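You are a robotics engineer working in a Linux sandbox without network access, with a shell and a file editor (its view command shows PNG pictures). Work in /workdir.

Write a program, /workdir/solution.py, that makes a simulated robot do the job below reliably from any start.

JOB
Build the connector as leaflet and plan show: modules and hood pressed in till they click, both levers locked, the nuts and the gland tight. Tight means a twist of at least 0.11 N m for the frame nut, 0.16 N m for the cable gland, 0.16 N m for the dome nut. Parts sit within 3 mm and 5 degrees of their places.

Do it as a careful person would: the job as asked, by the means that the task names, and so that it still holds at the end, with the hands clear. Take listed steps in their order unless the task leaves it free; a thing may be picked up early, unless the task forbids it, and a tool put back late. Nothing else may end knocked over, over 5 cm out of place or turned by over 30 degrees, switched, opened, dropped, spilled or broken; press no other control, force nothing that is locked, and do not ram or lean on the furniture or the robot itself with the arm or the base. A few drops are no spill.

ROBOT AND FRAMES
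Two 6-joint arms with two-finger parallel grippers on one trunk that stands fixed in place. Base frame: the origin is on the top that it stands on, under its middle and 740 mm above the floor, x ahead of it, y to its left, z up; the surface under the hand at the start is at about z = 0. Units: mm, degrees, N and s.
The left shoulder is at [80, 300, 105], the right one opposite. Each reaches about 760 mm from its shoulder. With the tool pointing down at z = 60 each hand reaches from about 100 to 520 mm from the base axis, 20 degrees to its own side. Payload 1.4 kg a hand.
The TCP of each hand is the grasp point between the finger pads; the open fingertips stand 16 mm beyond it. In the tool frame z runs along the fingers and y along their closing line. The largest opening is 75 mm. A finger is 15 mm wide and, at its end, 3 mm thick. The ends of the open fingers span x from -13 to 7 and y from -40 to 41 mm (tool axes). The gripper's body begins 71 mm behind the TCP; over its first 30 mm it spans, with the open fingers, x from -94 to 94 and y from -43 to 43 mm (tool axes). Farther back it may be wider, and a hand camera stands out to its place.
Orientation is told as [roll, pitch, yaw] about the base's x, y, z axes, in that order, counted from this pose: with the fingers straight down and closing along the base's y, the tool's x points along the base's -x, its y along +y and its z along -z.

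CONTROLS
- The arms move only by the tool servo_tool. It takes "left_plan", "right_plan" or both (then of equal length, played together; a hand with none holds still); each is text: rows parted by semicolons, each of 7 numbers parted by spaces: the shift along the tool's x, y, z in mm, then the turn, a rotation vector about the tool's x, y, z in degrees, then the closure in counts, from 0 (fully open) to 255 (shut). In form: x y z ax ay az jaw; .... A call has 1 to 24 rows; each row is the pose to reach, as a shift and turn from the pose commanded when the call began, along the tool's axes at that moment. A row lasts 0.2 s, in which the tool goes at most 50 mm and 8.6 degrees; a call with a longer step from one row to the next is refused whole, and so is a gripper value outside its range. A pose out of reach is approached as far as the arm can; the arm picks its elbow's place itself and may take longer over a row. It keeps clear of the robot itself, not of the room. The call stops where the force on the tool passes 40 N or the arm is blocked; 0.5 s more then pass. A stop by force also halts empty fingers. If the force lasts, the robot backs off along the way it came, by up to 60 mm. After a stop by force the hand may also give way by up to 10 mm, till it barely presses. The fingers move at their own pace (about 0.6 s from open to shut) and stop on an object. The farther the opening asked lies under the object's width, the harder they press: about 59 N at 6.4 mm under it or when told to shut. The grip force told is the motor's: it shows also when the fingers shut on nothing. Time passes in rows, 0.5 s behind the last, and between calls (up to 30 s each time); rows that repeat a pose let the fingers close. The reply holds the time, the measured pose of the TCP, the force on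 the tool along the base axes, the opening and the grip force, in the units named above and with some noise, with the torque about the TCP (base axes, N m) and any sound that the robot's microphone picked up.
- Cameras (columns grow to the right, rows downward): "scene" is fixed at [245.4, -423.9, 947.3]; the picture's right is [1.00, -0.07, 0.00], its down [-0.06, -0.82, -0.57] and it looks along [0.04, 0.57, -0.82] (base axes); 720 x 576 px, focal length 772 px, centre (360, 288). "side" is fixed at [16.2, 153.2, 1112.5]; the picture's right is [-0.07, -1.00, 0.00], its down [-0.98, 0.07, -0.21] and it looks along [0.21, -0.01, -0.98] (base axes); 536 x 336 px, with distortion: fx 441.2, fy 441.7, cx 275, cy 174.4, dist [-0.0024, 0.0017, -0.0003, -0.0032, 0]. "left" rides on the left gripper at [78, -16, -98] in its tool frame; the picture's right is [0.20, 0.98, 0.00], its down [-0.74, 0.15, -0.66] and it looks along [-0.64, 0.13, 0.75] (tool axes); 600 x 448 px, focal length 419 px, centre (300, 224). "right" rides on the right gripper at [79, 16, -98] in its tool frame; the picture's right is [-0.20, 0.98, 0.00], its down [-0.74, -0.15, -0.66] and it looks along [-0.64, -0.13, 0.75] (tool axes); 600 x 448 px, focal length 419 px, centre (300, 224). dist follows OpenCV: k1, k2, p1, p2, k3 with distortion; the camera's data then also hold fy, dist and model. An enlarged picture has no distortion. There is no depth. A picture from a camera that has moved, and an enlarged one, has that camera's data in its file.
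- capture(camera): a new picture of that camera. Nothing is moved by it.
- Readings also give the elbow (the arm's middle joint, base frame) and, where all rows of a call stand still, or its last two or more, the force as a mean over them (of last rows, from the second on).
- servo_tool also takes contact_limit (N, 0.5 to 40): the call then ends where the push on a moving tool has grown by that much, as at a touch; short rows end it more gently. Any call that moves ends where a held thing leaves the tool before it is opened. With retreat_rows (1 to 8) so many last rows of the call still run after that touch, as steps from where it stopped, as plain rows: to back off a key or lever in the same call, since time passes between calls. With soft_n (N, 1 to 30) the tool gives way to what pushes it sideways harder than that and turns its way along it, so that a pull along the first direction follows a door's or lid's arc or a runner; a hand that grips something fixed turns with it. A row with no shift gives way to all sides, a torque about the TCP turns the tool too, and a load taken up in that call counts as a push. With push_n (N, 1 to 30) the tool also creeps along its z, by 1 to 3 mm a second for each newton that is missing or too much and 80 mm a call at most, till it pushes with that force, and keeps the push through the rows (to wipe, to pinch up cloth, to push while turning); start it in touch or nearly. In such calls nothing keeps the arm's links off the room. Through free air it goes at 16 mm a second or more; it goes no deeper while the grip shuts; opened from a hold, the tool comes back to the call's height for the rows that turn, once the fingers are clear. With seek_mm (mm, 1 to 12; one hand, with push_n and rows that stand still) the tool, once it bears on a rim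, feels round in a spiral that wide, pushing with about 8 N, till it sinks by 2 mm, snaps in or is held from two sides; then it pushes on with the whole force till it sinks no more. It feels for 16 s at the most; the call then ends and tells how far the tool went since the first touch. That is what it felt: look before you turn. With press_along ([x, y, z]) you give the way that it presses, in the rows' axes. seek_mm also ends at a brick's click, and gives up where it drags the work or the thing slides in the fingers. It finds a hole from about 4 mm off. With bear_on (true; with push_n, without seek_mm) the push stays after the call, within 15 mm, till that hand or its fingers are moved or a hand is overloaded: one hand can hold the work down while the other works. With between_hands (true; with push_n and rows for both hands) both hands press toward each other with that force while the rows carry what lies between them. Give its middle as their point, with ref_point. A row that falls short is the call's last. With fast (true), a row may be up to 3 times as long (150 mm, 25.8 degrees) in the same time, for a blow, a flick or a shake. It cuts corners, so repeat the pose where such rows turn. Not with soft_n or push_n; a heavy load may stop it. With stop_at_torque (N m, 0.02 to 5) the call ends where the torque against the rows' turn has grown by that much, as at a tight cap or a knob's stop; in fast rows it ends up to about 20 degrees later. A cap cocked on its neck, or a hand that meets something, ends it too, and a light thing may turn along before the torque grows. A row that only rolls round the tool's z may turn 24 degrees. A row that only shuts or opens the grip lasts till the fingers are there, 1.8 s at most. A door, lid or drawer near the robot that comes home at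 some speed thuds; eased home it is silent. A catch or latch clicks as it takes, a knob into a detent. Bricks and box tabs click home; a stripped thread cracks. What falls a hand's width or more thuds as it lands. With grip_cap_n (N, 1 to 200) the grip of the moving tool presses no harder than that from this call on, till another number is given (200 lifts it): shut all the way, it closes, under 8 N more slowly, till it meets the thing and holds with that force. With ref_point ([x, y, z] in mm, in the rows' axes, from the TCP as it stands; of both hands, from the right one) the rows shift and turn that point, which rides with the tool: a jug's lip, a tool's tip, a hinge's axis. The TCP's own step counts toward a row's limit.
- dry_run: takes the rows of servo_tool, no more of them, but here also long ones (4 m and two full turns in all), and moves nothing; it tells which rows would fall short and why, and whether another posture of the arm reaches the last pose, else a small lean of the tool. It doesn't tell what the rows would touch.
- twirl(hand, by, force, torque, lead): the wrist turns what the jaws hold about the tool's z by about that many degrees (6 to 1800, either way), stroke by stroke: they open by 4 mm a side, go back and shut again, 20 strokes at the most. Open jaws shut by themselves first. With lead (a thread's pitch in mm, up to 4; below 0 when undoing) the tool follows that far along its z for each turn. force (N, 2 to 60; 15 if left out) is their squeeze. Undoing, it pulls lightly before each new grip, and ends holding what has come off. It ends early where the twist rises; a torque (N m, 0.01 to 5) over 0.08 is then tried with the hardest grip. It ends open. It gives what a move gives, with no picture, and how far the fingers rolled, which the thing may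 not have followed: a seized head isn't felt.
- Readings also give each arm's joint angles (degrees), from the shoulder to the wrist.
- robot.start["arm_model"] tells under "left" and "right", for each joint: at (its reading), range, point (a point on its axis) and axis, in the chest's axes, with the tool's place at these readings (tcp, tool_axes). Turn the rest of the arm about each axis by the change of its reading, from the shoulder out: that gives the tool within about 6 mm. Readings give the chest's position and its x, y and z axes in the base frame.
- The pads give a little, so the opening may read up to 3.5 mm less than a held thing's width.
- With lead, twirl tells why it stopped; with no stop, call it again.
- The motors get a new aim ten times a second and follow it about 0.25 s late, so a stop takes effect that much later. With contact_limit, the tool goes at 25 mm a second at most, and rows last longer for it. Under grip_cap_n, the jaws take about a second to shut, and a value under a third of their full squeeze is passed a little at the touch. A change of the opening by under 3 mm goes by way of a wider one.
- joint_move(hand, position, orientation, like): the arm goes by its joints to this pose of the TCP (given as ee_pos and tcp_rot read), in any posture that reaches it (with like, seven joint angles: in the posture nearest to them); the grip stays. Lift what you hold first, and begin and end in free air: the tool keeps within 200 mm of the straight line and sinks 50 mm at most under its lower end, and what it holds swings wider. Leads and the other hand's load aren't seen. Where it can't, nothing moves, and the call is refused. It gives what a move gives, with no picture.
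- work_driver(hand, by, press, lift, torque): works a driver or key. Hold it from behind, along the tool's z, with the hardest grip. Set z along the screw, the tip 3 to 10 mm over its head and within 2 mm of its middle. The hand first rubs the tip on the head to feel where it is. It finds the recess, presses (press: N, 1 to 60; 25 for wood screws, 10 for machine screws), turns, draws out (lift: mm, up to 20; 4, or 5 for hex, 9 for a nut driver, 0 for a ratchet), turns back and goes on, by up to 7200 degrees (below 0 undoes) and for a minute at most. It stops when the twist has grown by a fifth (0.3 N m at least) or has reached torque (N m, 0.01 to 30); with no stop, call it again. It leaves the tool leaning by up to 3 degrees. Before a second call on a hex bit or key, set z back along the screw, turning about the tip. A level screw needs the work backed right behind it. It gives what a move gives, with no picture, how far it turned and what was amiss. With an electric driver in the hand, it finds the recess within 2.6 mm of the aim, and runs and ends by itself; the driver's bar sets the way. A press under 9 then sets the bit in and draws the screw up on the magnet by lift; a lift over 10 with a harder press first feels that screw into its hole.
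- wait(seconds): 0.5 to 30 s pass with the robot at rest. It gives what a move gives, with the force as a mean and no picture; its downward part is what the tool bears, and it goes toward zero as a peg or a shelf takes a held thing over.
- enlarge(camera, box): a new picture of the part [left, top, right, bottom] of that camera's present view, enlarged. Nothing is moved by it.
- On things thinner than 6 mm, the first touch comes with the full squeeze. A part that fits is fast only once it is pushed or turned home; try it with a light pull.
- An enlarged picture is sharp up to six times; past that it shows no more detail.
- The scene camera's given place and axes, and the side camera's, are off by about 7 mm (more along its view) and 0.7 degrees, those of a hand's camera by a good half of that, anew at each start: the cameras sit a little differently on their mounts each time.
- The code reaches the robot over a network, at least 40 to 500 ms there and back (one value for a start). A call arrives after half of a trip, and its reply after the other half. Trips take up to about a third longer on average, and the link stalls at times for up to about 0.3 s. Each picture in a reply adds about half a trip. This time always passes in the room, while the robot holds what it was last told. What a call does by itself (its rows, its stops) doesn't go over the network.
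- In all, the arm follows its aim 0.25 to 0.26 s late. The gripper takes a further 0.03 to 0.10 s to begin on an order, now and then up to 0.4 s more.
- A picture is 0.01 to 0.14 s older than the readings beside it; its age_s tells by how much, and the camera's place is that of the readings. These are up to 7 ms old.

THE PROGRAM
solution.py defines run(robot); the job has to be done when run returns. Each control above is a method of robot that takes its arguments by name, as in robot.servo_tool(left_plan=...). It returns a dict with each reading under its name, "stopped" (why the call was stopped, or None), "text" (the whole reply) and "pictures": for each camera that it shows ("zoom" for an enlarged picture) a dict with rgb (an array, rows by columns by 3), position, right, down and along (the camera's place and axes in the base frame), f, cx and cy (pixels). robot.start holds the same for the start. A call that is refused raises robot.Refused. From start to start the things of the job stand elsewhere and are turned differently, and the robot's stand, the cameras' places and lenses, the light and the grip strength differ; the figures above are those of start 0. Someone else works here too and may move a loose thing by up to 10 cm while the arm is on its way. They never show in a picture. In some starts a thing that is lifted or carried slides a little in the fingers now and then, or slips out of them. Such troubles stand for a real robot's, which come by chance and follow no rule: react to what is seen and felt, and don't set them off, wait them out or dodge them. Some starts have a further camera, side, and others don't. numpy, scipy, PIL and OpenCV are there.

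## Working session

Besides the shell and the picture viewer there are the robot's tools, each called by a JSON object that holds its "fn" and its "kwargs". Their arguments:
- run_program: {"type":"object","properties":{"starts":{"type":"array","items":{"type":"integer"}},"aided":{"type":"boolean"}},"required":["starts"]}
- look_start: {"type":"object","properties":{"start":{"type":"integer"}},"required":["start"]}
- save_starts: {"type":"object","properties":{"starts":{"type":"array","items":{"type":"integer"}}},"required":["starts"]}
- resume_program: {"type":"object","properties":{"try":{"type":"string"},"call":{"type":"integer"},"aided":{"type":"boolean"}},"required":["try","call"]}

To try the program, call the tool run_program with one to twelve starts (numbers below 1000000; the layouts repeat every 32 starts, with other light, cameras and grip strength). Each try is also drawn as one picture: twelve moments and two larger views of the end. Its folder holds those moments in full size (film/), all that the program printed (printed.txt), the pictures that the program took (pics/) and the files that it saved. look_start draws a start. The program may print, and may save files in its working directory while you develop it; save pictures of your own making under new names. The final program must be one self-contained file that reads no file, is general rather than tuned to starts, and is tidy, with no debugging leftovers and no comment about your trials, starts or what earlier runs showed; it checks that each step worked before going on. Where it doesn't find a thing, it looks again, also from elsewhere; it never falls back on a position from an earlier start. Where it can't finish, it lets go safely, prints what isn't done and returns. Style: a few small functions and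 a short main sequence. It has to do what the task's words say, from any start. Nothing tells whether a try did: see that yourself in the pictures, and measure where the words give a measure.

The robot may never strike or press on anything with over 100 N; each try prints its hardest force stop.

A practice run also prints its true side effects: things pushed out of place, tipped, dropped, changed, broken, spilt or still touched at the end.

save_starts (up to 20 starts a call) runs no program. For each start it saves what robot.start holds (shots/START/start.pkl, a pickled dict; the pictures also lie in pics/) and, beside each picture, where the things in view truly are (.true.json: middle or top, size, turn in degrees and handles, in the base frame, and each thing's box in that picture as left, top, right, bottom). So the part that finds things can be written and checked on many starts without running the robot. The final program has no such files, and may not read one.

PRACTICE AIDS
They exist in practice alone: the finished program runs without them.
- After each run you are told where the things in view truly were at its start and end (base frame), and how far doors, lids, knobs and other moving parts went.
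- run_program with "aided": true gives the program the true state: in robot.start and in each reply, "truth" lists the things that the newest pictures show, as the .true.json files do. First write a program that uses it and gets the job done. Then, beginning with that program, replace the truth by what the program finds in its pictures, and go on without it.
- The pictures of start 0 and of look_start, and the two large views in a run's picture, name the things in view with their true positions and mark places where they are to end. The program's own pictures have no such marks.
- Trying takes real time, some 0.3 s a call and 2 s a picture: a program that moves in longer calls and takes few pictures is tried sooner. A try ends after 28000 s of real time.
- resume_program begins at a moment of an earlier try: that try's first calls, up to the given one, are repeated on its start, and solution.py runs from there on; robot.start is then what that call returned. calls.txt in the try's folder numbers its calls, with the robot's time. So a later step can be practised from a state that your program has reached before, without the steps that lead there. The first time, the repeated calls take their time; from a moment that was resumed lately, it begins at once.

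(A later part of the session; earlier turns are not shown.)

View /workdir/pics/lay.png

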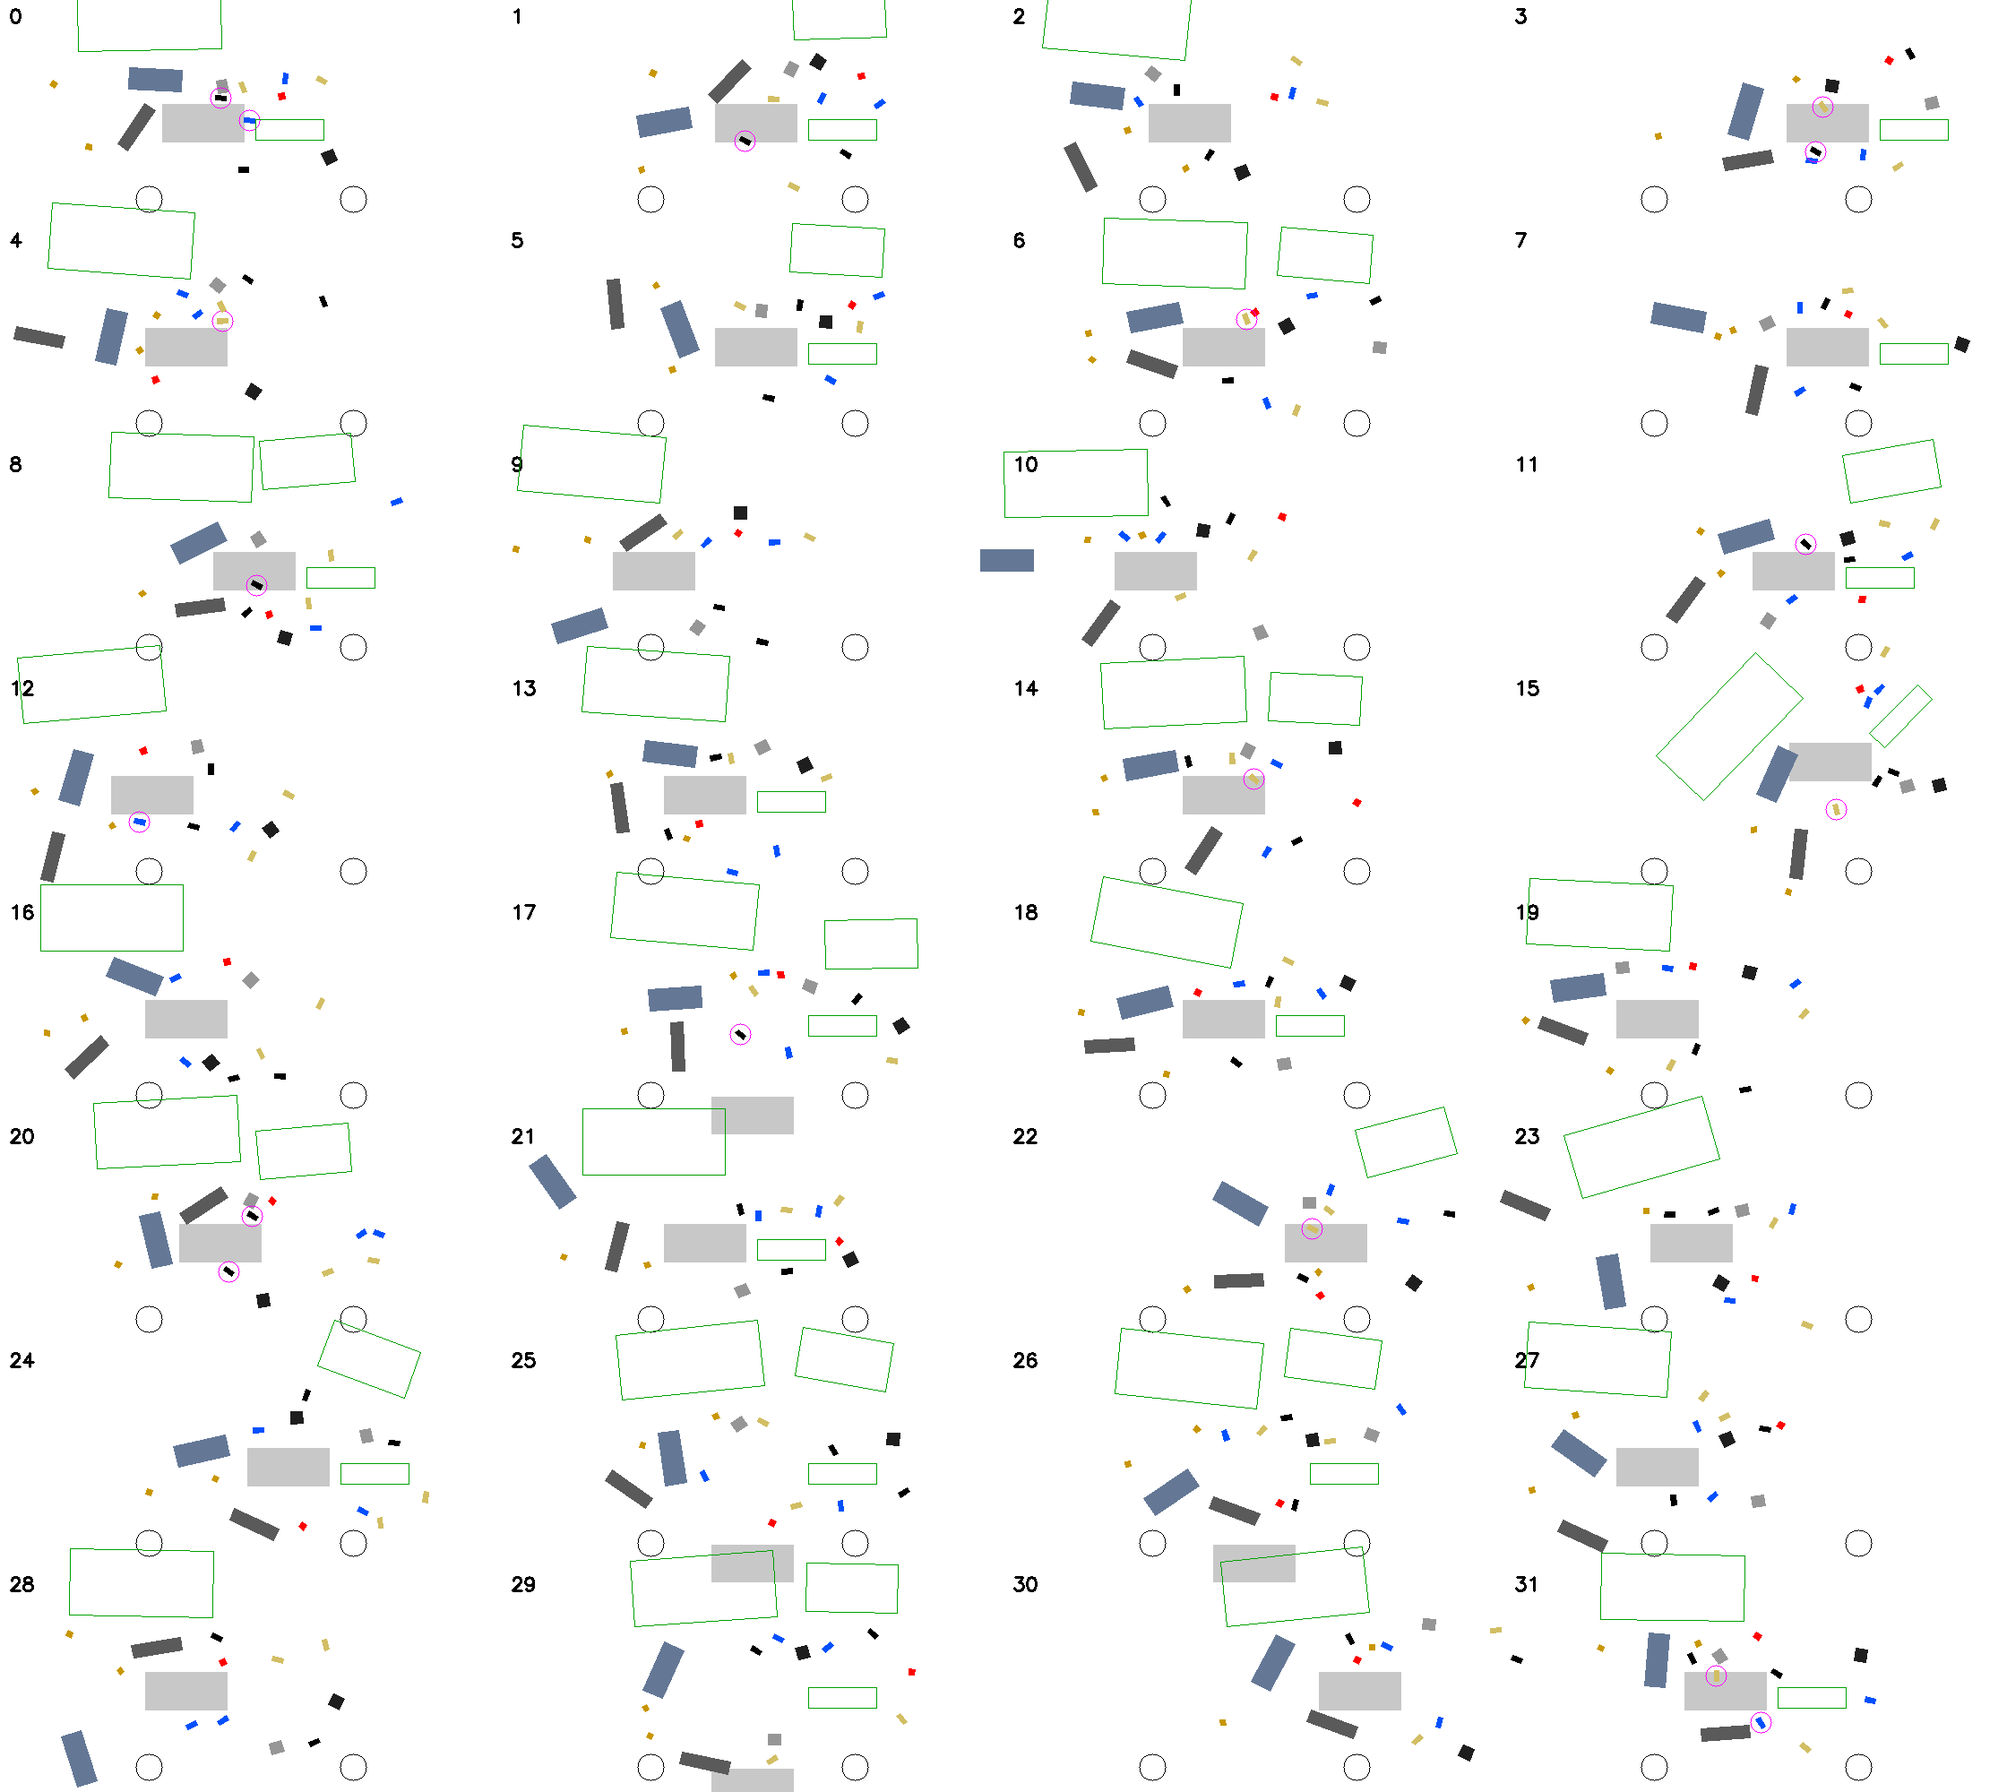

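```bash
mkdir -p /workdir/dev; cd /workdir; cat > dev/kin.py <<'E'
import numpy as np
from scipy.spatial.transform import Rotation
SIGN={'left':1,'right':-1}
DOWN=np.diag([-1.,1,-1])
LIM=np.array([[-148,173],[-88,118],[2,175],[-88,88],[2,178],[-118,118]],float)
def rot(v): return Rotation.from_rotvec(v,degrees=True).as_matrix()
def rotvec(R): return Rotation.from_matrix(R).as_rotvec(degrees=True)
def pose(p=(0,0,0),R=np.eye(3)):
    T=np.eye(4);T[:3,:3]=R;T[:3,3]=p;return T
inv=np.linalg.inv
def from_rpy(p,rpy): return pose(p,Rotation.from_euler('xyz',rpy,degrees=True).as_matrix()@DOWN)
def to_rpy(T): return Rotation.from_matrix(T[:3,:3]@DOWN).as_euler('xyz',degrees=True)
def chain(hand,q):
    s=SIGN[hand]
    T=pose((60,300*s,64.1),rot([0,0,-s*q[0]]));out=[T]
    for p,v in (((20,0,40.9),(0,q[1],0)),((0,0,264),(0,q[2]-90,0)),((245,0,60),(0,q[3]-90,0)),((0,0,-74),(s*(q[4]-90),0,0)),((0,0,-35.3),(0,0,s*q[5]))):
        T=T@pose(p,rot(v));out.append(T)
    out.append(T@pose((-44,0,-131),DOWN));return out
def fk(hand,q): return chain(hand,q)[-1]
def ik(hand,T):
    s=SIGN[hand]
    w=T[:3,3]-T[:3,:3]@[44,0,166.3]-[60,300*s,105]
    az=np.degrees(np.arctan2(w[1],w[0]))
    M=rot([0,0,-az])@T[:3,:3]@DOWN
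    pitch,side,roll=Rotation.from_matrix(M).as_euler('YXZ',degrees=True)
    r=np.hypot(w[0],w[1])-20+74*np.sin(np.radians(pitch));z=w[2]+74*np.cos(np.radians(pitch))
    L=np.hypot(245,60);d=np.hypot(r,z)
    c=(264**2+d*d-L*L)/(2*264*d);e=(264**2+L*L-d*d)/(2*264*L)
    if abs(c)>1 or abs(e)>1: return None
    q2=np.degrees(np.arctan2(r,z)-np.arccos(c));q4=180-np.degrees(np.arccos(e))+np.degrees(np.arctan2(60,245))
    return np.array([-s*az,q2,q4,pitch+180-q2-q4,90+s*side,s*roll])
def margin(hand,T):
    q=ik(hand,T)
    if q is None: return -99
    return min((q-LIM[:,0]).min(),(LIM[:,1]-q).min(),q[2]-20)
def cam_pose(p): return pose(p['position'],np.array([p['right'],p['down'],p['along']]).T)
def nominal_cam(hand):
    s=SIGN[hand]
    R=Rotation.from_matrix(np.array([[.203*s,.979,0],[-.738,.153*s,-.657],[-.643,.133*s,.754]]).T).as_matrix()
    return pose((78.5,-16.4*s,-98.5),R)
def look_pose(hand,eye,at):
    a=np.array(at,float)-eye;a/=np.linalg.norm(a)
    x=np.cross(a,[1,0.01,0.02]);x/=np.linalg.norm(x);R=np.array([x,np.cross(a,x),a]).T
    best=None
    for k in range(0,360,10):
        T=pose(eye,R@rot([0,0,k]))@inv(nominal_cam(hand))
        m=margin(hand,T)
        if m>3 and T[2,3]>100 and T[0,3]<430:
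            sc=min(m,10)-20*T[2,2]
            if best is None or sc>best[0]: best=(sc,T)
    return best and best[1]
if __name__=='__main__':
    np.set_printoptions(precision=2,suppress=True)
    for h,q,p,r in (('left',[-14.7,8.1,73.9,78.5,85.1,-13.6],[381.3,380,218.8],[0,-20,.2]),('right',[0.35,26.4,73.68,81.76,89.75,0.28],[397.5,-297,119.2],[.2,1.8,.1])):
        T=fk(h,q);print(T[:3,3],p,to_rpy(T),r,ik(h,T))
    for y in (290,190,90,-10):
        print(y,[max([z for z in range(0,250,2) if margin('left',from_rpy([283,y,z],[0,0,yaw]))>0]or[-1]) for yaw in range(-180,121,30)])
E
python3 dev/kin.py
cat > solution.py <<'E'
import sys,os,pickle,time
sys.path.insert(0,'/workdir/dev')
from kin import *
np.set_printoptions(precision=2,suppress=True,linewidth=200)
def run(robot):
    print(os.getcwd(),os.cpu_count())
    log=[]
    def show(tag,r,h='left'):
        print(tag,r['clock'],r[h+'_ee_pos'],r[h+'_tcp_rot'],r[h+'_contact_force'],r[h+'_joint angles'],r['stopped'])
    r=robot.joint_move(hand='left',position=[300,200,150],orientation=[0,0,-90]); show('jm',r)
    r=robot.wait(seconds=1);show('w',r)
    r=robot.servo_tool(left_plan='0 0 0 0 0 0 0');show('0',r)
    for ax in range(3):
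      for d in (1,1,1,1,1,1,-1,-1,-1,-1,-1,-1,.3,.3,.3,5,-5):
        v=[0,0,0];v[ax]=d
        r=robot.servo_tool(left_plan='%g %g %g 0 0 0 0'%tuple(v));show(str(v),r)
    print(r['text'])
    t=time.time()
    for d in range(5): r=robot.capture(camera='left')
    print('cap',time.time()-t)
    t=time.time()
    for d in range(5): r=robot.enlarge(camera='left',box=[200,150,400,299])
    print('enl',time.time()-t,r.keys())
    t=time.time()
    for d in range(5): r=robot.servo_tool(left_plan=';'.join(['0 0 0 0 0 0 0']*20))
    print('20rows',time.time()-t,r['pictures'].keys())
    for j in (0,64,128,192,255):
        r=robot.servo_tool(left_plan='0 0 0 0 0 0 %d'%j);print(j,r['left_grip_width'],r['left_grasp_force'])
        r=robot.capture(camera='left')
        p=robot.start['pictures']['scene'];c=inv(cam_pose(p))@[300,200,185,1];u=c[:2]/c[2]*p['f']+[p['cx'],p['cy']]
        if j in (0,255): robot.enlarge(camera='scene',box=[u[0]-100,u[1]-80,u[0]+100,u[1]+80])
E
```

```text
[381.6  380.34 218.83] [381.3, 380, 218.8] [  0.01 -20.08   0.26] [0, -20, 0.2] [-14.7   8.1  73.9  78.5  85.1 -13.6]
[ 397.4 -297.   118.9] [397.5, -297, 119.2] [0.24 1.84 0.07] [0.2, 1.8, 0.1] [ 0.35 26.4  73.68 81.76 89.75  0.28]
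290 [-1, -1, 172, 176, 178, 180, 180, 180, 178, 176, 172]
190 [-1, 176, 178, 180, 178, 178, 178, 178, 178, 176, -1]
90 [-1, 178, 174, 170, 166, 166, 168, 174, 178, -1, -1]
-10 [-1, 154, 142, 132, 126, 128, 138, 150, 160, -1, -1]
```

{"fn": "run_program", "kwargs": {"starts": [4]}}

```text
start 4: the program ran to its end; ended at 80 s after 81 calls; force stops 0; side effects: none; picture: runs/006_start4/film.png
truly, at the start (base frame, mm): module frame middle [311.0, 621.0, 11.0], turned 79.0 degrees; sealing bung middle [188.0, 280.0, 20.0], turned -67.0 degrees; frame nut middle [274.0, 326.0, 13.0], turned 127.0 degrees; frame nut middle [376.0, 276.0, 13.0], turned -35.0 degrees; power module middle [417.0, -214.0, 18.0], turned 110.0 degrees; air module middle [379.0, 156.0, 18.0], turned -139.0 degrees; signal module middle [402.0, 85.0, 18.0], turned -64.0 degrees; signal module middle [360.0, 83.0, 7.0], turned 2.0 degrees; air module middle [440.0, 199.0, 18.0], turned 159.0 degrees; power module middle [482.0, 9.0, 18.0], turned 147.0 degrees; connector hood middle [313.0, 409.0, 33.0], turned 168.0 degrees; cable gland middle [464.0, 97.0, 16.0], turned 139.0 degrees; dome nut middle [152.0, -7.0, 11.0], turned 146.0 degrees; left locking lever middle [283.0, 279.0, 41.0], turned to 35.0 degrees (shut 0.0, open 35.0); leaflet middle [595.0, 381.0, 133.0], turned -94.0 degrees; right locking lever middle [283.0, 101.0, 41.0], turned to 35.0 degrees (shut 0.0, open 35.0)
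truly, at the end (base frame, mm): module frame middle [311.0, 621.0, 11.0], turned 79.0 degrees; sealing bung middle [188.0, 280.0, 20.0], turned -67.0 degrees; frame nut middle [274.0, 326.0, 13.0], turned 127.0 degrees; frame nut middle [376.0, 276.0, 13.0], turned -35.0 degrees; power module middle [417.0, -214.0, 18.0], turned 110.0 degrees; air module middle [379.0, 156.0, 18.0], turned -139.0 degrees; signal module middle [402.0, 85.0, 18.0], turned -64.0 degrees; signal module middle [360.0, 83.0, 7.0], turned 2.0 degrees; air module middle [440.0, 199.0, 18.0], turned 159.0 degrees; power module middle [482.0, 9.0, 18.0], turned 147.0 degrees; connector hood middle [313.0, 409.0, 33.0], turned 168.0 degrees; cable gland middle [464.0, 97.0, 16.0], turned 139.0 degrees; dome nut middle [152.0, -7.0, 11.0], turned 146.0 degrees; left locking lever middle [283.0, 279.0, 41.0], turned to 35.0 degrees (shut 0.0, open 35.0); right locking lever middle [283.0, 101.0, 41.0], turned to 35.0 degrees (shut 0.0, open 35.0); module holder middle [263.0, -65.0, 9.0], turned -90.0 degrees
truly, parts that move: left locking lever turns from 0 (shut) to 35 (open) degrees: 35 at the start, 35 to 35 on the way, 35 at the end; right locking lever turns from 0 (shut) to 35 (open) degrees: 35 at the start, 35 to 35 on the way, 35 at the end
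0.3, 0.8] [30.4, 2.1, 0.0, 97.9, 80.4, 89.8, -59.4] None
[0, 0, 1] 38.4 [300.8, 201.5, 144.4] [-0.4, 0.0, -89.9] [-0.1, -0.1, 0.6] [30.5, 2.1, 0.0, 98.0, 80.2, 89.8, -59.4] None
[0, 0, -1] 39.3 [300.7, 201.8, 144.5] [-0.5, 0.0, -89.9] [0.3, 0.9, -0.7] [30.5, 2.1, 0.0, 98.0, 80.3, 89.8, -59.4] None
[0, 0, -1] 40.1 [300.4, 202.0, 144.6] [-0.5, 0.1, -89.9] [1.2, -0.1, -0.9] [30.5, 2.1, 0.0, 98.0, 80.4, 89.8, -59.4] None
[0, 0, -1] 41.0 [300.6, 201.4, 146.0] [-0.4, 0.0, -89.9] [0.4, 1.2, -1.1] [30.5, 2.1, 0.0, 97.7, 80.6, 89.8, -59.4] None
[0, 0, -1] 41.9 [300.6, 201.4, 146.0] [-0.4, 0.0, -89.9] [-0.3, 0.0, -1.3] [30.5, 2.1, 0.0, 97.7, 80.6, 89.8, -59.4] None
[0, 0, -1] 42.7 [301.3, 201.2, 147.0] [-0.3, -0.1, -89.9] [-0.8, 1.0, -1.2] [30.5, 2.1, 0.0, 97.4, 80.7, 89.8, -59.4] None
[0, 0, -1] 43.6 [301.0, 201.5, 148.8] [-0.3, 0.0, -89.9] [-0.6, 0.9, -0.2] [30.5, 2.1, 0.0, 97.0, 81.1, 89.8, -59.4] None
[0, 0, 0.3] 44.4 [301.1, 201.4, 148.8] [-0.3, 0.0, -89.9] [-0.6, 0.6, 0.1] [30.5, 2.1, 0.0, 97.0, 81.1, 89.8, -59.4] None
[0, 0, 0.3] 45.3 [301.1, 201.5, 148.8] [-0.3, -0.1, -89.9] [-0.1, -0.4, 0.2] [30.5, 2.1, 0.0, 97.0, 81.1, 89.8, -59.4] None
[0, 0, 0.3] 46.2 [301.1, 201.5, 148.8] [-0.3, -0.1, -89.9] [0.0, 0.0, -0.5] [30.5, 2.1, 0.0, 97.0, 81.1, 89.8, -59.4] None
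[0, 0, 5] 47.0 [301.0, 200.8, 144.4] [-0.3, 0.0, -89.9] [0.9, 0.1, 0.6] [30.6, 2.1, 0.0, 98.0, 80.1, 89.8, -59.4] None
[0, 0, -5] 47.9 [300.9, 201.3, 148.3] [-0.4, 0.0, -89.9] [-1.4, 2.1, -2.6] [30.5, 2.1, 0.0, 97.1, 81.1, 89.8, -59.4] None
clock: 47.9
left_ee_pos: [300.9, 201.3, 148.3]
left_tcp_rot: [-0.4, 0.0, -89.9]
left_contact_force: [-1.4, 2.1, -2.6]
left_ft_torque: [-0.02, -0.01, 0.01]
left_grip_width: 75.1
left_grasp_force: 0.0
left_joint angles: [30.5, 2.1, 0.0, 97.1, 81.1, 89.8, -59.4]
left_elbow: [84.4, 287.6, 367.0]
right_ee_pos: [397.1, -297.1, 121.1]
right_tcp_rot: [0.3, 1.8, 0.5]
right_contact_force: [-0.2, -0.2, -0.3]
right_ft_torque: [0.01, 0.0, -0.03]
right_grip_width: 74.9
right_grasp_force: 0.0
right_joint angles: [0.4, 26.3, 0.0, 73.3, 82.1, 89.8, -0.2]
right_elbow: [197.0, -299.2, 342.2]
left joints allow a turn about the tool's z of: [50.0, -190.0]
chest position: [0.1, -0.0, 105.0]
chest axes: [[1.0, 0.0, 0.0], [0.0, 1.0, 0.0], [0.0, 0.0, 1.0]]
cap 2.3298935890197754
enl 2.2276217937469482 dict_keys(['stopped', 'text', '3.00 times; it has an f, cx and cy of its own', 'pictures'])
20rows 8.802732706069946 dict_keys([])
0 75.1 0.0
64 56.0 0.1
128 37.2 0.0
192 18.9 0.2
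255 0.1 42.2
```

```bash
cd /workdir; d=$(ls -d runs/* | tail -1); cat $d/printed.txt | cut -c1-200; ls $d/pics | grep png
```

```text
/workdir/runs/006_start4 2
jm 1.2 [300.0, 199.9, 149.0] [-0.5, 0.0, -89.8] [4.3, -2.1, 1.3] [30.8, 2.3, 0.0, 96.8, 81.4, 89.8, -59.0] None
w 2.9 [300.3, 200.0, 148.9] [-0.5, 0.1, -89.7] [0.6, 0.1, 1.1] [30.8, 2.4, 0.0, 96.8, 81.3, 89.8, -58.9] None
0 3.7 [300.2, 200.0, 148.9] [-0.5, 0.1, -89.7] [1.6, -0.9, 0.4] [30.8, 2.4, 0.0, 96.8, 81.3, 89.8, -58.9] None
[1, 0, 0] 4.6 [300.0, 201.5, 149.4] [-0.5, 0.0, -89.7] [-3.2, 1.0, -1.7] [30.5, 2.1, 0.0, 97.0, 81.4, 89.8, -59.2] None
[1, 0, 0] 5.4 [299.6, 200.7, 149.9] [-0.4, 0.0, -90.1] [-2.6, 1.9, -2.6] [30.8, 2.0, 0.0, 97.0, 81.4, 89.8, -59.3] None
[1, 0, 0] 6.3 [300.3, 201.8, 149.3] [-0.3, 0.0, -90.0] [1.1, -1.3, 0.3] [30.5, 1.9, 0.0, 97.1, 81.2, 89.8, -59.5] None
[1, 0, 0] 7.2 [300.5, 202.6, 149.4] [-0.4, 0.0, -89.9] [2.1, -0.3, 1.1] [30.3, 1.9, 0.0, 97.1, 81.3, 89.8, -59.6] None
[1, 0, 0] 8.0 [300.4, 203.4, 149.8] [-0.2, -0.1, -89.9] [0.8, 0.2, 0.9] [30.2, 1.7, 0.0, 97.2, 81.3, 89.8, -59.7] None
[1, 0, 0] 8.9 [300.6, 205.3, 149.5] [-0.3, -0.1, -89.9] [0.0, -2.0, 0.5] [29.8, 1.6, 0.0, 97.4, 81.2, 89.8, -60.1] None
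[-1, 0, 0] 9.8 [300.3, 205.0, 149.6] [-0.3, 0.0, -90.0] [-1.1, -0.2, -0.2] [29.9, 1.6, 0.0, 97.4, 81.3, 89.8, -60.0] None
[-1, 0, 0] 10.6 [300.3, 205.0, 149.6] [-0.3, -0.1, -90.0] [1.0, -0.6, -0.2] [29.9, 1.6, 0.0, 97.4, 81.3, 89.8, -60.0] None
[-1, 0, 0] 11.5 [300.4, 203.8, 150.1] [-0.2, -0.1, -90.0] [-3.7, 3.3, -2.7] [30.1, 1.6, 0.0, 97.2, 81.3, 89.8, -59.9] None
[-1, 0, 0] 12.3 [299.9, 202.8, 150.0] [-0.1, -0.2, -89.9] [-0.3, 0.4, -1.3] [30.3, 1.6, 0.0, 97.3, 81.2, 89.8, -59.7] None
[-1, 0, 0] 13.2 [300.2, 201.9, 149.9] [0.0, -0.2, -90.0] [0.7, 0.4, 0.6] [30.5, 1.6, 0.0, 97.3, 81.1, 89.8, -59.5] None
[-1, 0, 0] 14.1 [299.8, 201.2, 149.6] [-0.1, -0.2, -90.0] [0.3, 0.1, 0.2] [30.7, 1.7, 0.0, 97.3, 81.1, 89.8, -59.3] None
[0.3, 0, 0] 14.9 [299.7, 202.0, 149.8] [-0.1, -0.2, -89.9] [-0.6, 0.9, -0.3] [30.5, 1.6, 0.0, 97.2, 81.1, 89.8, -59.4] None
[0.3, 0, 0] 15.8 [299.7, 201.9, 149.8] [-0.1, -0.2, -89.9] [-1.3, 0.3, -0.5] [30.5, 1.7, 0.0, 97.2, 81.1, 89.8, -59.4] None
[0.3, 0, 0] 16.6 [299.5, 201.2, 150.0] [-0.1, -0.2, -90.0] [3.1, 0.3, 1.3] [30.7, 1.7, 0.0, 97.2, 81.1, 89.8, -59.3] None
[5, 0, 0] 17.5 [299.9, 204.8, 149.5] [-0.3, -0.1, -90.0] [0.9, -1.1, 1.1] [30.0, 1.5, 0.0, 97.5, 81.2, 89.8, -60.0] None
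[-5, 0, 0] 18.4 [299.6, 200.4, 150.3] [-0.1, -0.2, -89.9] [-2.5, 2.4, -1.5] [30.8, 1.7, 0.0, 97.1, 81.2, 89.8, -59.1] None
[0, 1, 0] 19.2 [300.5, 200.6, 149.9] [-0.1, -0.2, -89.9] [-0.3, 0.7, -1.1] [30.7, 1.9, 0.0, 96.9, 81.1, 89.8, -59.2] None
[0, 1, 0] 20.1 [300.8, 201.1, 149.9] [-0.1, -0.2, -89.9] [-0.4, 0.8, -1.1] [30.6, 1.9, 0.0, 96.9, 81.1, 89.8, -59.3] None
[0, 1, 0] 20.9 [302.0, 201.0, 149.9] [-0.1, -0.2, -89.9] [-0.3, -2.4, 0.9] [30.5, 2.1, 0.0, 96.8, 81.1, 89.8, -59.4] None
[0, 1, 0] 21.8 [302.6, 200.4, 149.8] [-0.1, -0.2, -89.9] [-2.1, 1.6, -1.0] [30.5, 2.3, 0.0, 96.6, 81.1, 89.8, -59.4] None
[0, 1, 0] 22.6 [304.0, 200.4, 149.7] [-0.1, -0.2, -90.0] [-0.9, 0.3, -0.8] [30.4, 2.6, 0.0, 96.3, 81.1, 89.8, -59.6] None
[0, 1, 0] 23.5 [304.8, 200.8, 149.5] [-0.1, -0.2, -90.0] [-3.5, 1.8, -2.6] [30.2, 2.7, 0.0, 96.3, 81.1, 89.8, -59.8] None
[0, -1, 0] 24.4 [305.0, 200.9, 149.5] [-0.1, -0.2, -89.9] [-0.5, 0.3, 0.2] [30.2, 2.7, 0.0, 96.2, 81.1, 89.8, -59.8] None
[0, -1, 0] 25.2 [304.8, 200.7, 149.5] [-0.2, -0.1, -89.9] [1.8, 0.0, -0.1] [30.2, 2.7, 0.0, 96.2, 81.1, 89.8, -59.7] None
[0, -1, 0] 26.1 [304.0, 200.5, 149.6] [-0.3, -0.1, -90.0] [0.5, -0.3, -0.5] [30.4, 2.7, 0.0, 96.2, 81.2, 89.8, -59.6] None
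[0, -1, 0] 27.1 [304.0, 200.5, 149.6] [-0.3, -0.1, -90.0] [0.4, 0.3, 0.8] [30.4, 2.7, 0.0, 96.2, 81.2, 89.8, -59.6] None
[0, -1, 0] 28.0 [303.7, 200.3, 149.9] [-0.2, -0.1, -90.0] [1.8, 0.1, 0.4] [30.4, 2.7, 0.0, 96.2, 81.2, 89.8, -59.5] None
[0, -1, 0] 28.9 [302.1, 201.0, 149.6] [-0.3, -0.1, -90.0] [1.5, -0.7, 1.1] [30.4, 2.3, 0.0, 96.7, 81.2, 89.8, -59.5] None
[0, 0.3, 0] 29.8 [302.1, 201.0, 149.5] [-0.3, -0.1, -90.0] [1.6, -0.7, 0.2] [30.4, 2.3, 0.0, 96.7, 81.2, 89.8, -59.5] None
[0, 0.3, 0] 30.6 [302.0, 201.0, 149.5] [-0.3, -0.1, -90.0] [1.6, 0.4, 0.7] [30.4, 2.3, 0.0, 96.7, 81.2, 89.8, -59.5] None
[0, 0.3, 0] 31.5 [302.0, 201.0, 149.5] [-0.3, -0.1, -90.0] [1.2, -0.3, 0.0] [30.4, 2.3, 0.0, 96.7, 81.2, 89.8, -59.5] None
[0, 5, 0] 32.4 [305.3, 200.6, 149.3] [-0.2, -0.1, -89.9] [-2.3, 0.8, -1.3] [30.2, 2.9, 0.0, 96.1, 81.1, 89.8, -59.8] None
[0, -5, 0] 33.2 [302.2, 200.8, 149.3] [-0.2, -0.1, -89.9] [5.0, -2.1, 2.8] [30.5, 2.4, 0.0, 96.7, 81.1, 89.8, -59.4] None
[0, 0, 1] 34.1 [301.6, 201.4, 148.3] [-0.3, 0.0, -89.9] [3.6, -1.5, 1.6] [30.4, 2.2, 0.0, 97.0, 81.0, 89.8, -59.5] None
[0, 0, 1] 35.0 [301.3, 201.3, 146.8] [-0.4, 0.0, -89.9] [1.1, -0.8, 1.2] [30.4, 2.2, 0.0, 97.4, 80.7, 89.8, -59.4] None
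[0, 0, 1] 35.9 [301.6, 200.8, 146.4] [-0.3, -0.1, -89.9] [0.8, 0.5, 2.1] [30.5, 2.3, 0.0, 97.4, 80.5, 89.8, -59.4] None
[0, 0, 1] 36.7 [300.8, 201.7, 145.0] [-0.4, 0.0, -89.9] [1.8, -0.7, 0.5] [30.4, 2.1, 0.0, 97.9, 80.4, 89.8, -59.4] None
[0, 0, 1] 37.5 [300.8, 201.7, 145.0] [-0.4, 0.0, -89.9] [1.1, -0.3, 0.8] [30.4, 2.1, 0.0, 97.9, 80.4, 89.8, -59.4] None
[0, 0, 1] 38.4 [300.8, 201.5, 144.4] [-0.4, 0.0, -89.9] [-0.1, -0.1, 0.6] [30.5, 2.1, 0.0, 98.0, 80.2, 89.8, -59.4] None
[0, 0, -1] 39.3 [300.7, 201.8, 144.5] [-0.5, 0.0, -89.9] [0.3, 0.9, -0.7] [30.5, 2.1, 0.0, 98.0, 80.3, 89.8, -59.4] None
[0, 0, -1] 40.1 [300.4, 202.0, 144.6] [-0.5, 0.1, -89.9] [1.2, -0.1, -0.9] [30.5, 2.1, 0.0, 98.0, 80.4, 89.8, -59.4] None
[0, 0, -1] 41.0 [300.6, 201.4, 146.0] [-0.4, 0.0, -89.9] [0.4, 1.2, -1.1] [30.5, 2.1, 0.0, 97.7, 80.6, 89.8, -59.4] None
[0, 0, -1] 41.9 [300.6, 201.4, 146.0] [-0.4, 0.0, -89.9] [-0.3, 0.0, -1.3] [30.5, 2.1, 0.0, 97.7, 80.6, 89.8, -59.4] None
[0, 0, -1] 42.7 [301.3, 201.2, 147.0] [-0.3, -0.1, -89.9] [-0.8, 1.0, -1.2] [30.5, 2.1, 0.0, 97.4, 80.7, 89.8, -59.4] None
[0, 0, -1] 43.6 [301.0, 201.5, 148.8] [-0.3, 0.0, -89.9] [-0.6, 0.9, -0.2] [30.5, 2.1, 0.0, 97.0, 81.1, 89.8, -59.4] None
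[0, 0, 0.3] 44.4 [301.1, 201.4, 148.8] [-0.3, 0.0, -89.9] [-0.6, 0.6, 0.1] [30.5, 2.1, 0.0, 97.0, 81.1, 89.8, -59.4] None
[0, 0, 0.3] 45.3 [301.1, 201.5, 148.8] [-0.3, -0.1, -89.9] [-0.1, -0.4, 0.2] [30.5, 2.1, 0.0, 97.0, 81.1, 89.8, -59.4] None
[0, 0, 0.3] 46.2 [301.1, 201.5, 148.8] [-0.3, -0.1, -89.9] [0.0, 0.0, -0.5] [30.5, 2.1, 0.0, 97.0, 81.1, 89.8, -59.4] None
[0, 0, 5] 47.0 [301.0, 200.8, 144.4] [-0.3, 0.0, -89.9] [0.9, 0.1, 0.6] [30.6, 2.1, 0.0, 98.0, 80.1, 89.8, -59.4] None
[0, 0, -5] 47.9 [300.9, 201.3, 148.3] [-0.4, 0.0, -89.9] [-1.4, 2.1, -2.6] [30.5, 2.1, 0.0, 97.1, 81.1, 89.8, -59.4] None
clock: 47.9
left_ee_pos: [300.9, 201.3, 148.3]
left_tcp_rot: [-0.4, 0.0, -89.9]
left_contact_force: [-1.4, 2.1, -2.6]
left_ft_torque: [-0.02, -0.01, 0.01]
left_grip_width: 75.1
left_grasp_force: 0.0
left_joint angles: [30.5, 2.1, 0.0, 97.1, 81.1, 89.8, -59.4]
left_elbow: [84.4, 287.6, 367.0]
right_ee_pos: [397.1, -297.1, 121.1]
right_tcp_rot: [0.3, 1.8, 0.5]
right_contact_force: [-0.2, -0.2, -0.3]
right_ft_torque: [0.01, 0.0, -0.03]
right_grip_width: 74.9
right_grasp_force: 0.0
right_joint angles: [0.4, 26.3, 0.0, 73.3, 82.1, 89.8, -0.2]
right_elbow: [197.0, -299.2, 342.2]
left joints allow a turn about the tool's z of: [50.0, -190.0]
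chest position: [0.1, -0.0, 105.0]
chest axes: [[1.0, 0.0, 0.0], [0.0, 1.0, 0.0], [0.0, 0.0, 1.0]]
cap 2.3298935890197754
enl 2.2276217937469482 dict_keys(['stopped', 'text', '3.00 times; it has an f, cx and cy of its own', 'pictures'])
20rows 8.802732706069946 dict_keys([])
0 75.1 0.0
64 56.0 0.1
128 37.2 0.0
192 18.9 0.2
255 0.1 42.2
000_left.png
000_right.png
000_scene.png
000_side.png
064_left.png
065_left.png
066_left.png
067_left.png
068_left.png
069_zoom.png
070_zoom.png
071_zoom.png
072_zoom.png
073_zoom.png
083_left.png
084_zoom.png
086_left.png
088_left.png
090_left.png
093_left.png
094_zoom.png
```

```bash
cd /workdir; cat > dev/mont.py <<'E'
import sys,cv2,numpy as np
def montage(ims,cols,w=None,labels=None):
    w=w or max(i.shape[1] for i in ims); ims=[cv2.resize(i,(w,int(round(i.shape[0]*w/i.shape[1]))),interpolation=cv2.INTER_AREA) for i in ims]
    h=max(i.shape[0] for i in ims); W=np.zeros((-(-len(ims)//cols)*h,cols*w,3),np.uint8)
    for k,i in enumerate(ims):
        if labels: cv2.putText(i,str(labels[k]),(3,14),0,0.5,(0,0,0),3);cv2.putText(i,str(labels[k]),(3,14),0,0.5,(0,255,255),1)
        W[k//cols*h:k//cols*h+i.shape[0],k%cols*w:k%cols*w+w]=i
    return W
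if __name__=='__main__':
    cols,w=int(sys.argv[1]),int(sys.argv[2]);fs=sys.argv[3:]
    cv2.imwrite('/workdir/pics/m.png',montage([cv2.imread(f) for f in fs],cols,w,[f.split('/')[-1][:-4] for f in fs]))
E
cd runs/006_start4/pics; python3 /workdir/dev/mont.py 3 600 083_left.png 088_left.png 093_left.png 069_zoom.png 084_zoom.png 094_zoom.png
```

```text
(no output)
```

View /workdir/pics/m.png

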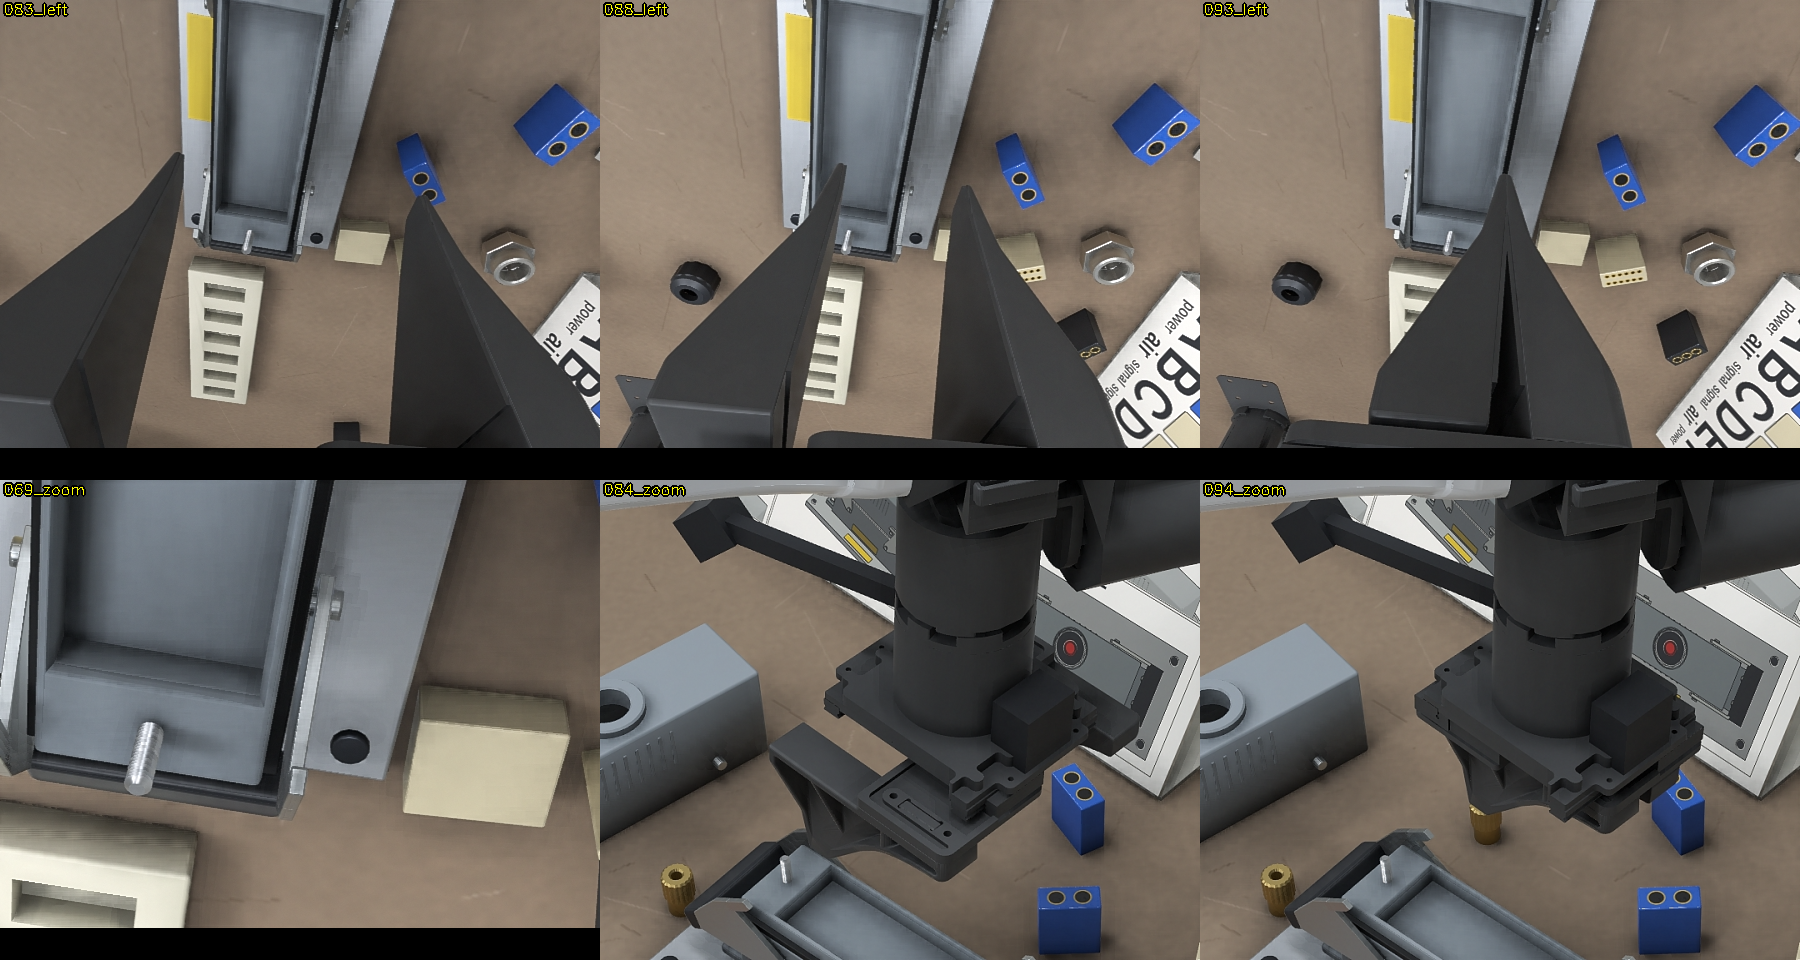

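```bash
cd /workdir; cat > dev/logr.py <<'E'
import pickle,sys,atexit,time,numpy as np
np.set_printoptions(precision=2,suppress=True,linewidth=200)
class Log:
    """wraps the robot, logs every call to log.pkl"""
    def __init__(s,robot):
        s.r=robot;s.start=robot.start;s.Refused=robot.Refused;s.n=0;s.f=open('log.pkl','wb');s.tag='';s.put('start',{},robot.start)
    def put(s,name,kw,r):
        d={k:v for k,v in r.items() if k!='pictures'}
        d['pictures']={c:{k:v for k,v in p.items() if k!='rgb'} for c,p in r.get('pictures',{}).items()}
        pickle.dump((s.n,name,kw,d,s.tag),s.f);s.f.flush();s.last=r
    def __getattr__(s,name):
        def call(**kw):
            s.n+=1
            r=getattr(s.r,name)(**kw);s.put(name,kw,r);return r
        return call
def load(run):
    out=[];f=open(run+'/log.pkl','rb')
    while True:
        try: out.append(pickle.load(f))
        except EOFError: return out
def views(run):
    import cv2,glob
    out=[];last=None
    for n,name,kw,d,tag in load(run):
        if 'left_ee_pos' in d: last=d
        if name=='start': continue
        for c,p in d['pictures'].items():
            out.append(dict(p,n=n,cam=kw.get('camera'),zoom=c=='zoom',file=f'{run}/pics/{n:03d}_{c}.png',read=last,tag=tag,truth=d.get('truth')))
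    return out
E
cat > solution.py <<'E'
import sys,os,pickle,time
sys.path.insert(0,'/workdir/dev')
from kin import *
from logr import *
def run(robot):
    robot=Log(robot);sys.stdout=open('dbg.txt','w')
    rng=np.random.default_rng(0)
    def go(h,T):
        try: robot.joint_move(hand=h,position=T[:3,3].tolist(),orientation=to_rpy(T).tolist());robot.wait(seconds=0.5);return True
        except robot.Refused as e: print('refused',T[:3,3],e);return False
    B=np.array([283,190,40.])
    go('left',from_rpy([300,300,170],[0,0,0]))
    n=0
    while n<36:
        az=rng.uniform(0,2*np.pi);el=np.radians(rng.uniform(30,85));d=rng.uniform(200,330)
        eye=B+d*np.array([np.cos(az)*np.cos(el),np.sin(az)*np.cos(el),np.sin(el)])
        T=pose(eye)
        T=look_pose('left',eye,B)
        if T is None or T[2,3]<130: continue
        T=T@nominal_cam('left')@pose(R=rot([-9,0,0]))@inv(nominal_cam('left'))
        if margin('left',T)<1 or T[2,3]<125: continue
        robot.tag='base'
        if go('left',T): robot.capture(camera='left');n+=1
    for yaw in (-120,-90,-60,-30,0,30,60,90):
      for z in (130,170):
        T=from_rpy([283-40*np.cos(np.radians(yaw)),190-40*np.sin(np.radians(yaw)),z],[0,0,yaw])
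        robot.tag='down'
        if margin('left',T)>0 and go('left',T): robot.capture(camera='left')
    # finger side views from the other hand
    go('left',from_rpy([300,100,150],[0,0,0]))
    robot.tag='finger'
    for yaw in (0,-90,-45):
        go('left',from_rpy([300,100,150],[0,0,yaw]))
        T=look_pose('right',np.array([300,-170,215.]),[300,100,170]);print(T)
        if T is not None and go('right',T): robot.capture(camera='right');robot.enlarge(camera='right',box=[180,134,420,313])
E
```

```text
(no output)
```

{"fn": "run_program", "kwargs": {"starts": [2]}}

```text
start 2: the program ran to its end; ended at 155 s after 177 calls; force stops 0; side effects: none; picture: runs/007_start2/film.png
truly, at the start (base frame, mm): module frame middle [154.0, 510.0, 11.0], turned -153.0 degrees; sealing bung middle [360.0, -59.0, 20.0], turned 168.0 degrees; frame nut middle [150.0, 201.0, 13.0], turned -148.0 degrees; frame nut middle [262.0, 372.0, 13.0], turned -77.0 degrees; power module middle [189.0, 132.0, 18.0], turned 57.0 degrees; air module middle [346.0, 340.0, 18.0], turned 125.0 degrees; signal module middle [466.0, -124.0, 18.0], turned -35.0 degrees; signal module middle [343.0, -200.0, 18.0], turned -15.0 degrees; air module middle [371.0, -112.0, 18.0], turned -104.0 degrees; power module middle [381.0, 228.0, 18.0], turned -90.0 degrees; connector hood middle [363.0, 460.0, 33.0], turned -97.0 degrees; cable gland middle [428.0, 298.0, 16.0], turned 140.0 degrees; dome nut middle [139.0, 35.0, 11.0], turned -68.0 degrees; left locking lever middle [283.0, 279.0, 41.0], turned to 35.0 degrees (shut 0.0, open 35.0); leaflet middle [582.0, 404.0, 133.0], turned -95.0 degrees; right locking lever middle [283.0, 101.0, 41.0], turned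 to 35.0 degrees (shut 0.0, open 35.0)
truly, at the end (base frame, mm): module frame middle [154.0, 510.0, 11.0], turned -153.0 degrees; sealing bung middle [360.0, -59.0, 20.0], turned 168.0 degrees; frame nut middle [150.0, 201.0, 13.0], turned -148.0 degrees; frame nut middle [262.0, 372.0, 13.0], turned -77.0 degrees; power module middle [189.0, 132.0, 18.0], turned 57.0 degrees; air module middle [346.0, 340.0, 18.0], turned 125.0 degrees; signal module middle [466.0, -124.0, 18.0], turned -35.0 degrees; signal module middle [343.0, -200.0, 18.0], turned -15.0 degrees; air module middle [371.0, -112.0, 18.0], turned -104.0 degrees; power module middle [381.0, 228.0, 18.0], turned -90.0 degrees; connector hood middle [363.0, 460.0, 33.0], turned -97.0 degrees; cable gland middle [428.0, 298.0, 16.0], turned 140.0 degrees; dome nut middle [139.0, 35.0, 11.0], turned -68.0 degrees; right locking lever middle [283.0, 101.0, 41.0], turned to 35.0 degrees (shut 0.0, open 35.0); module holder middle [263.0, -65.0, 9.0], turned -90.0 degrees; left locking lever middle [283.0, 279.0, 41.0], turned to 35.0 degrees (shut 0.0, open 35.0)
truly, parts that move: left locking lever turns from 0 (shut) to 35 (open) degrees: 35 at the start, 35 to 35 on the way, 35 at the end; right locking lever turns from 0 (shut) to 35 (open) degrees: 35 at the start, 35 to 35 on the way, 35 at the end
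```

```bash
cd /workdir; d=$(ls -d runs/* | tail -1); cat $d/dbg.txt | cut -c1-200|head -20; python3 dev/mont.py 6 330 $(ls $d/pics/*left.png | sed -n 2,37p); ls $d/pics | grep 'right.png\|zoom.png'
```

```text
[[  0.22  -0.98   0.01 300.23]
 [ -0.76  -0.16   0.64 -45.48]
 [ -0.62  -0.15  -0.77 189.95]
 [  0.     0.     0.     1.  ]]
refused [300. 100. 150.] it found no way there; nothing moved
[[  0.22  -0.98   0.01 300.23]
 [ -0.76  -0.16   0.64 -45.48]
 [ -0.62  -0.15  -0.77 189.95]
 [  0.     0.     0.     1.  ]]
[[  0.22  -0.98   0.01 300.23]
 [ -0.76  -0.16   0.64 -45.48]
 [ -0.62  -0.15  -0.77 189.95]
 [  0.     0.     0.     1.  ]]
000_right.png
188_right.png
189_zoom.png
194_right.png
195_zoom.png
200_right.png
201_zoom.png
```

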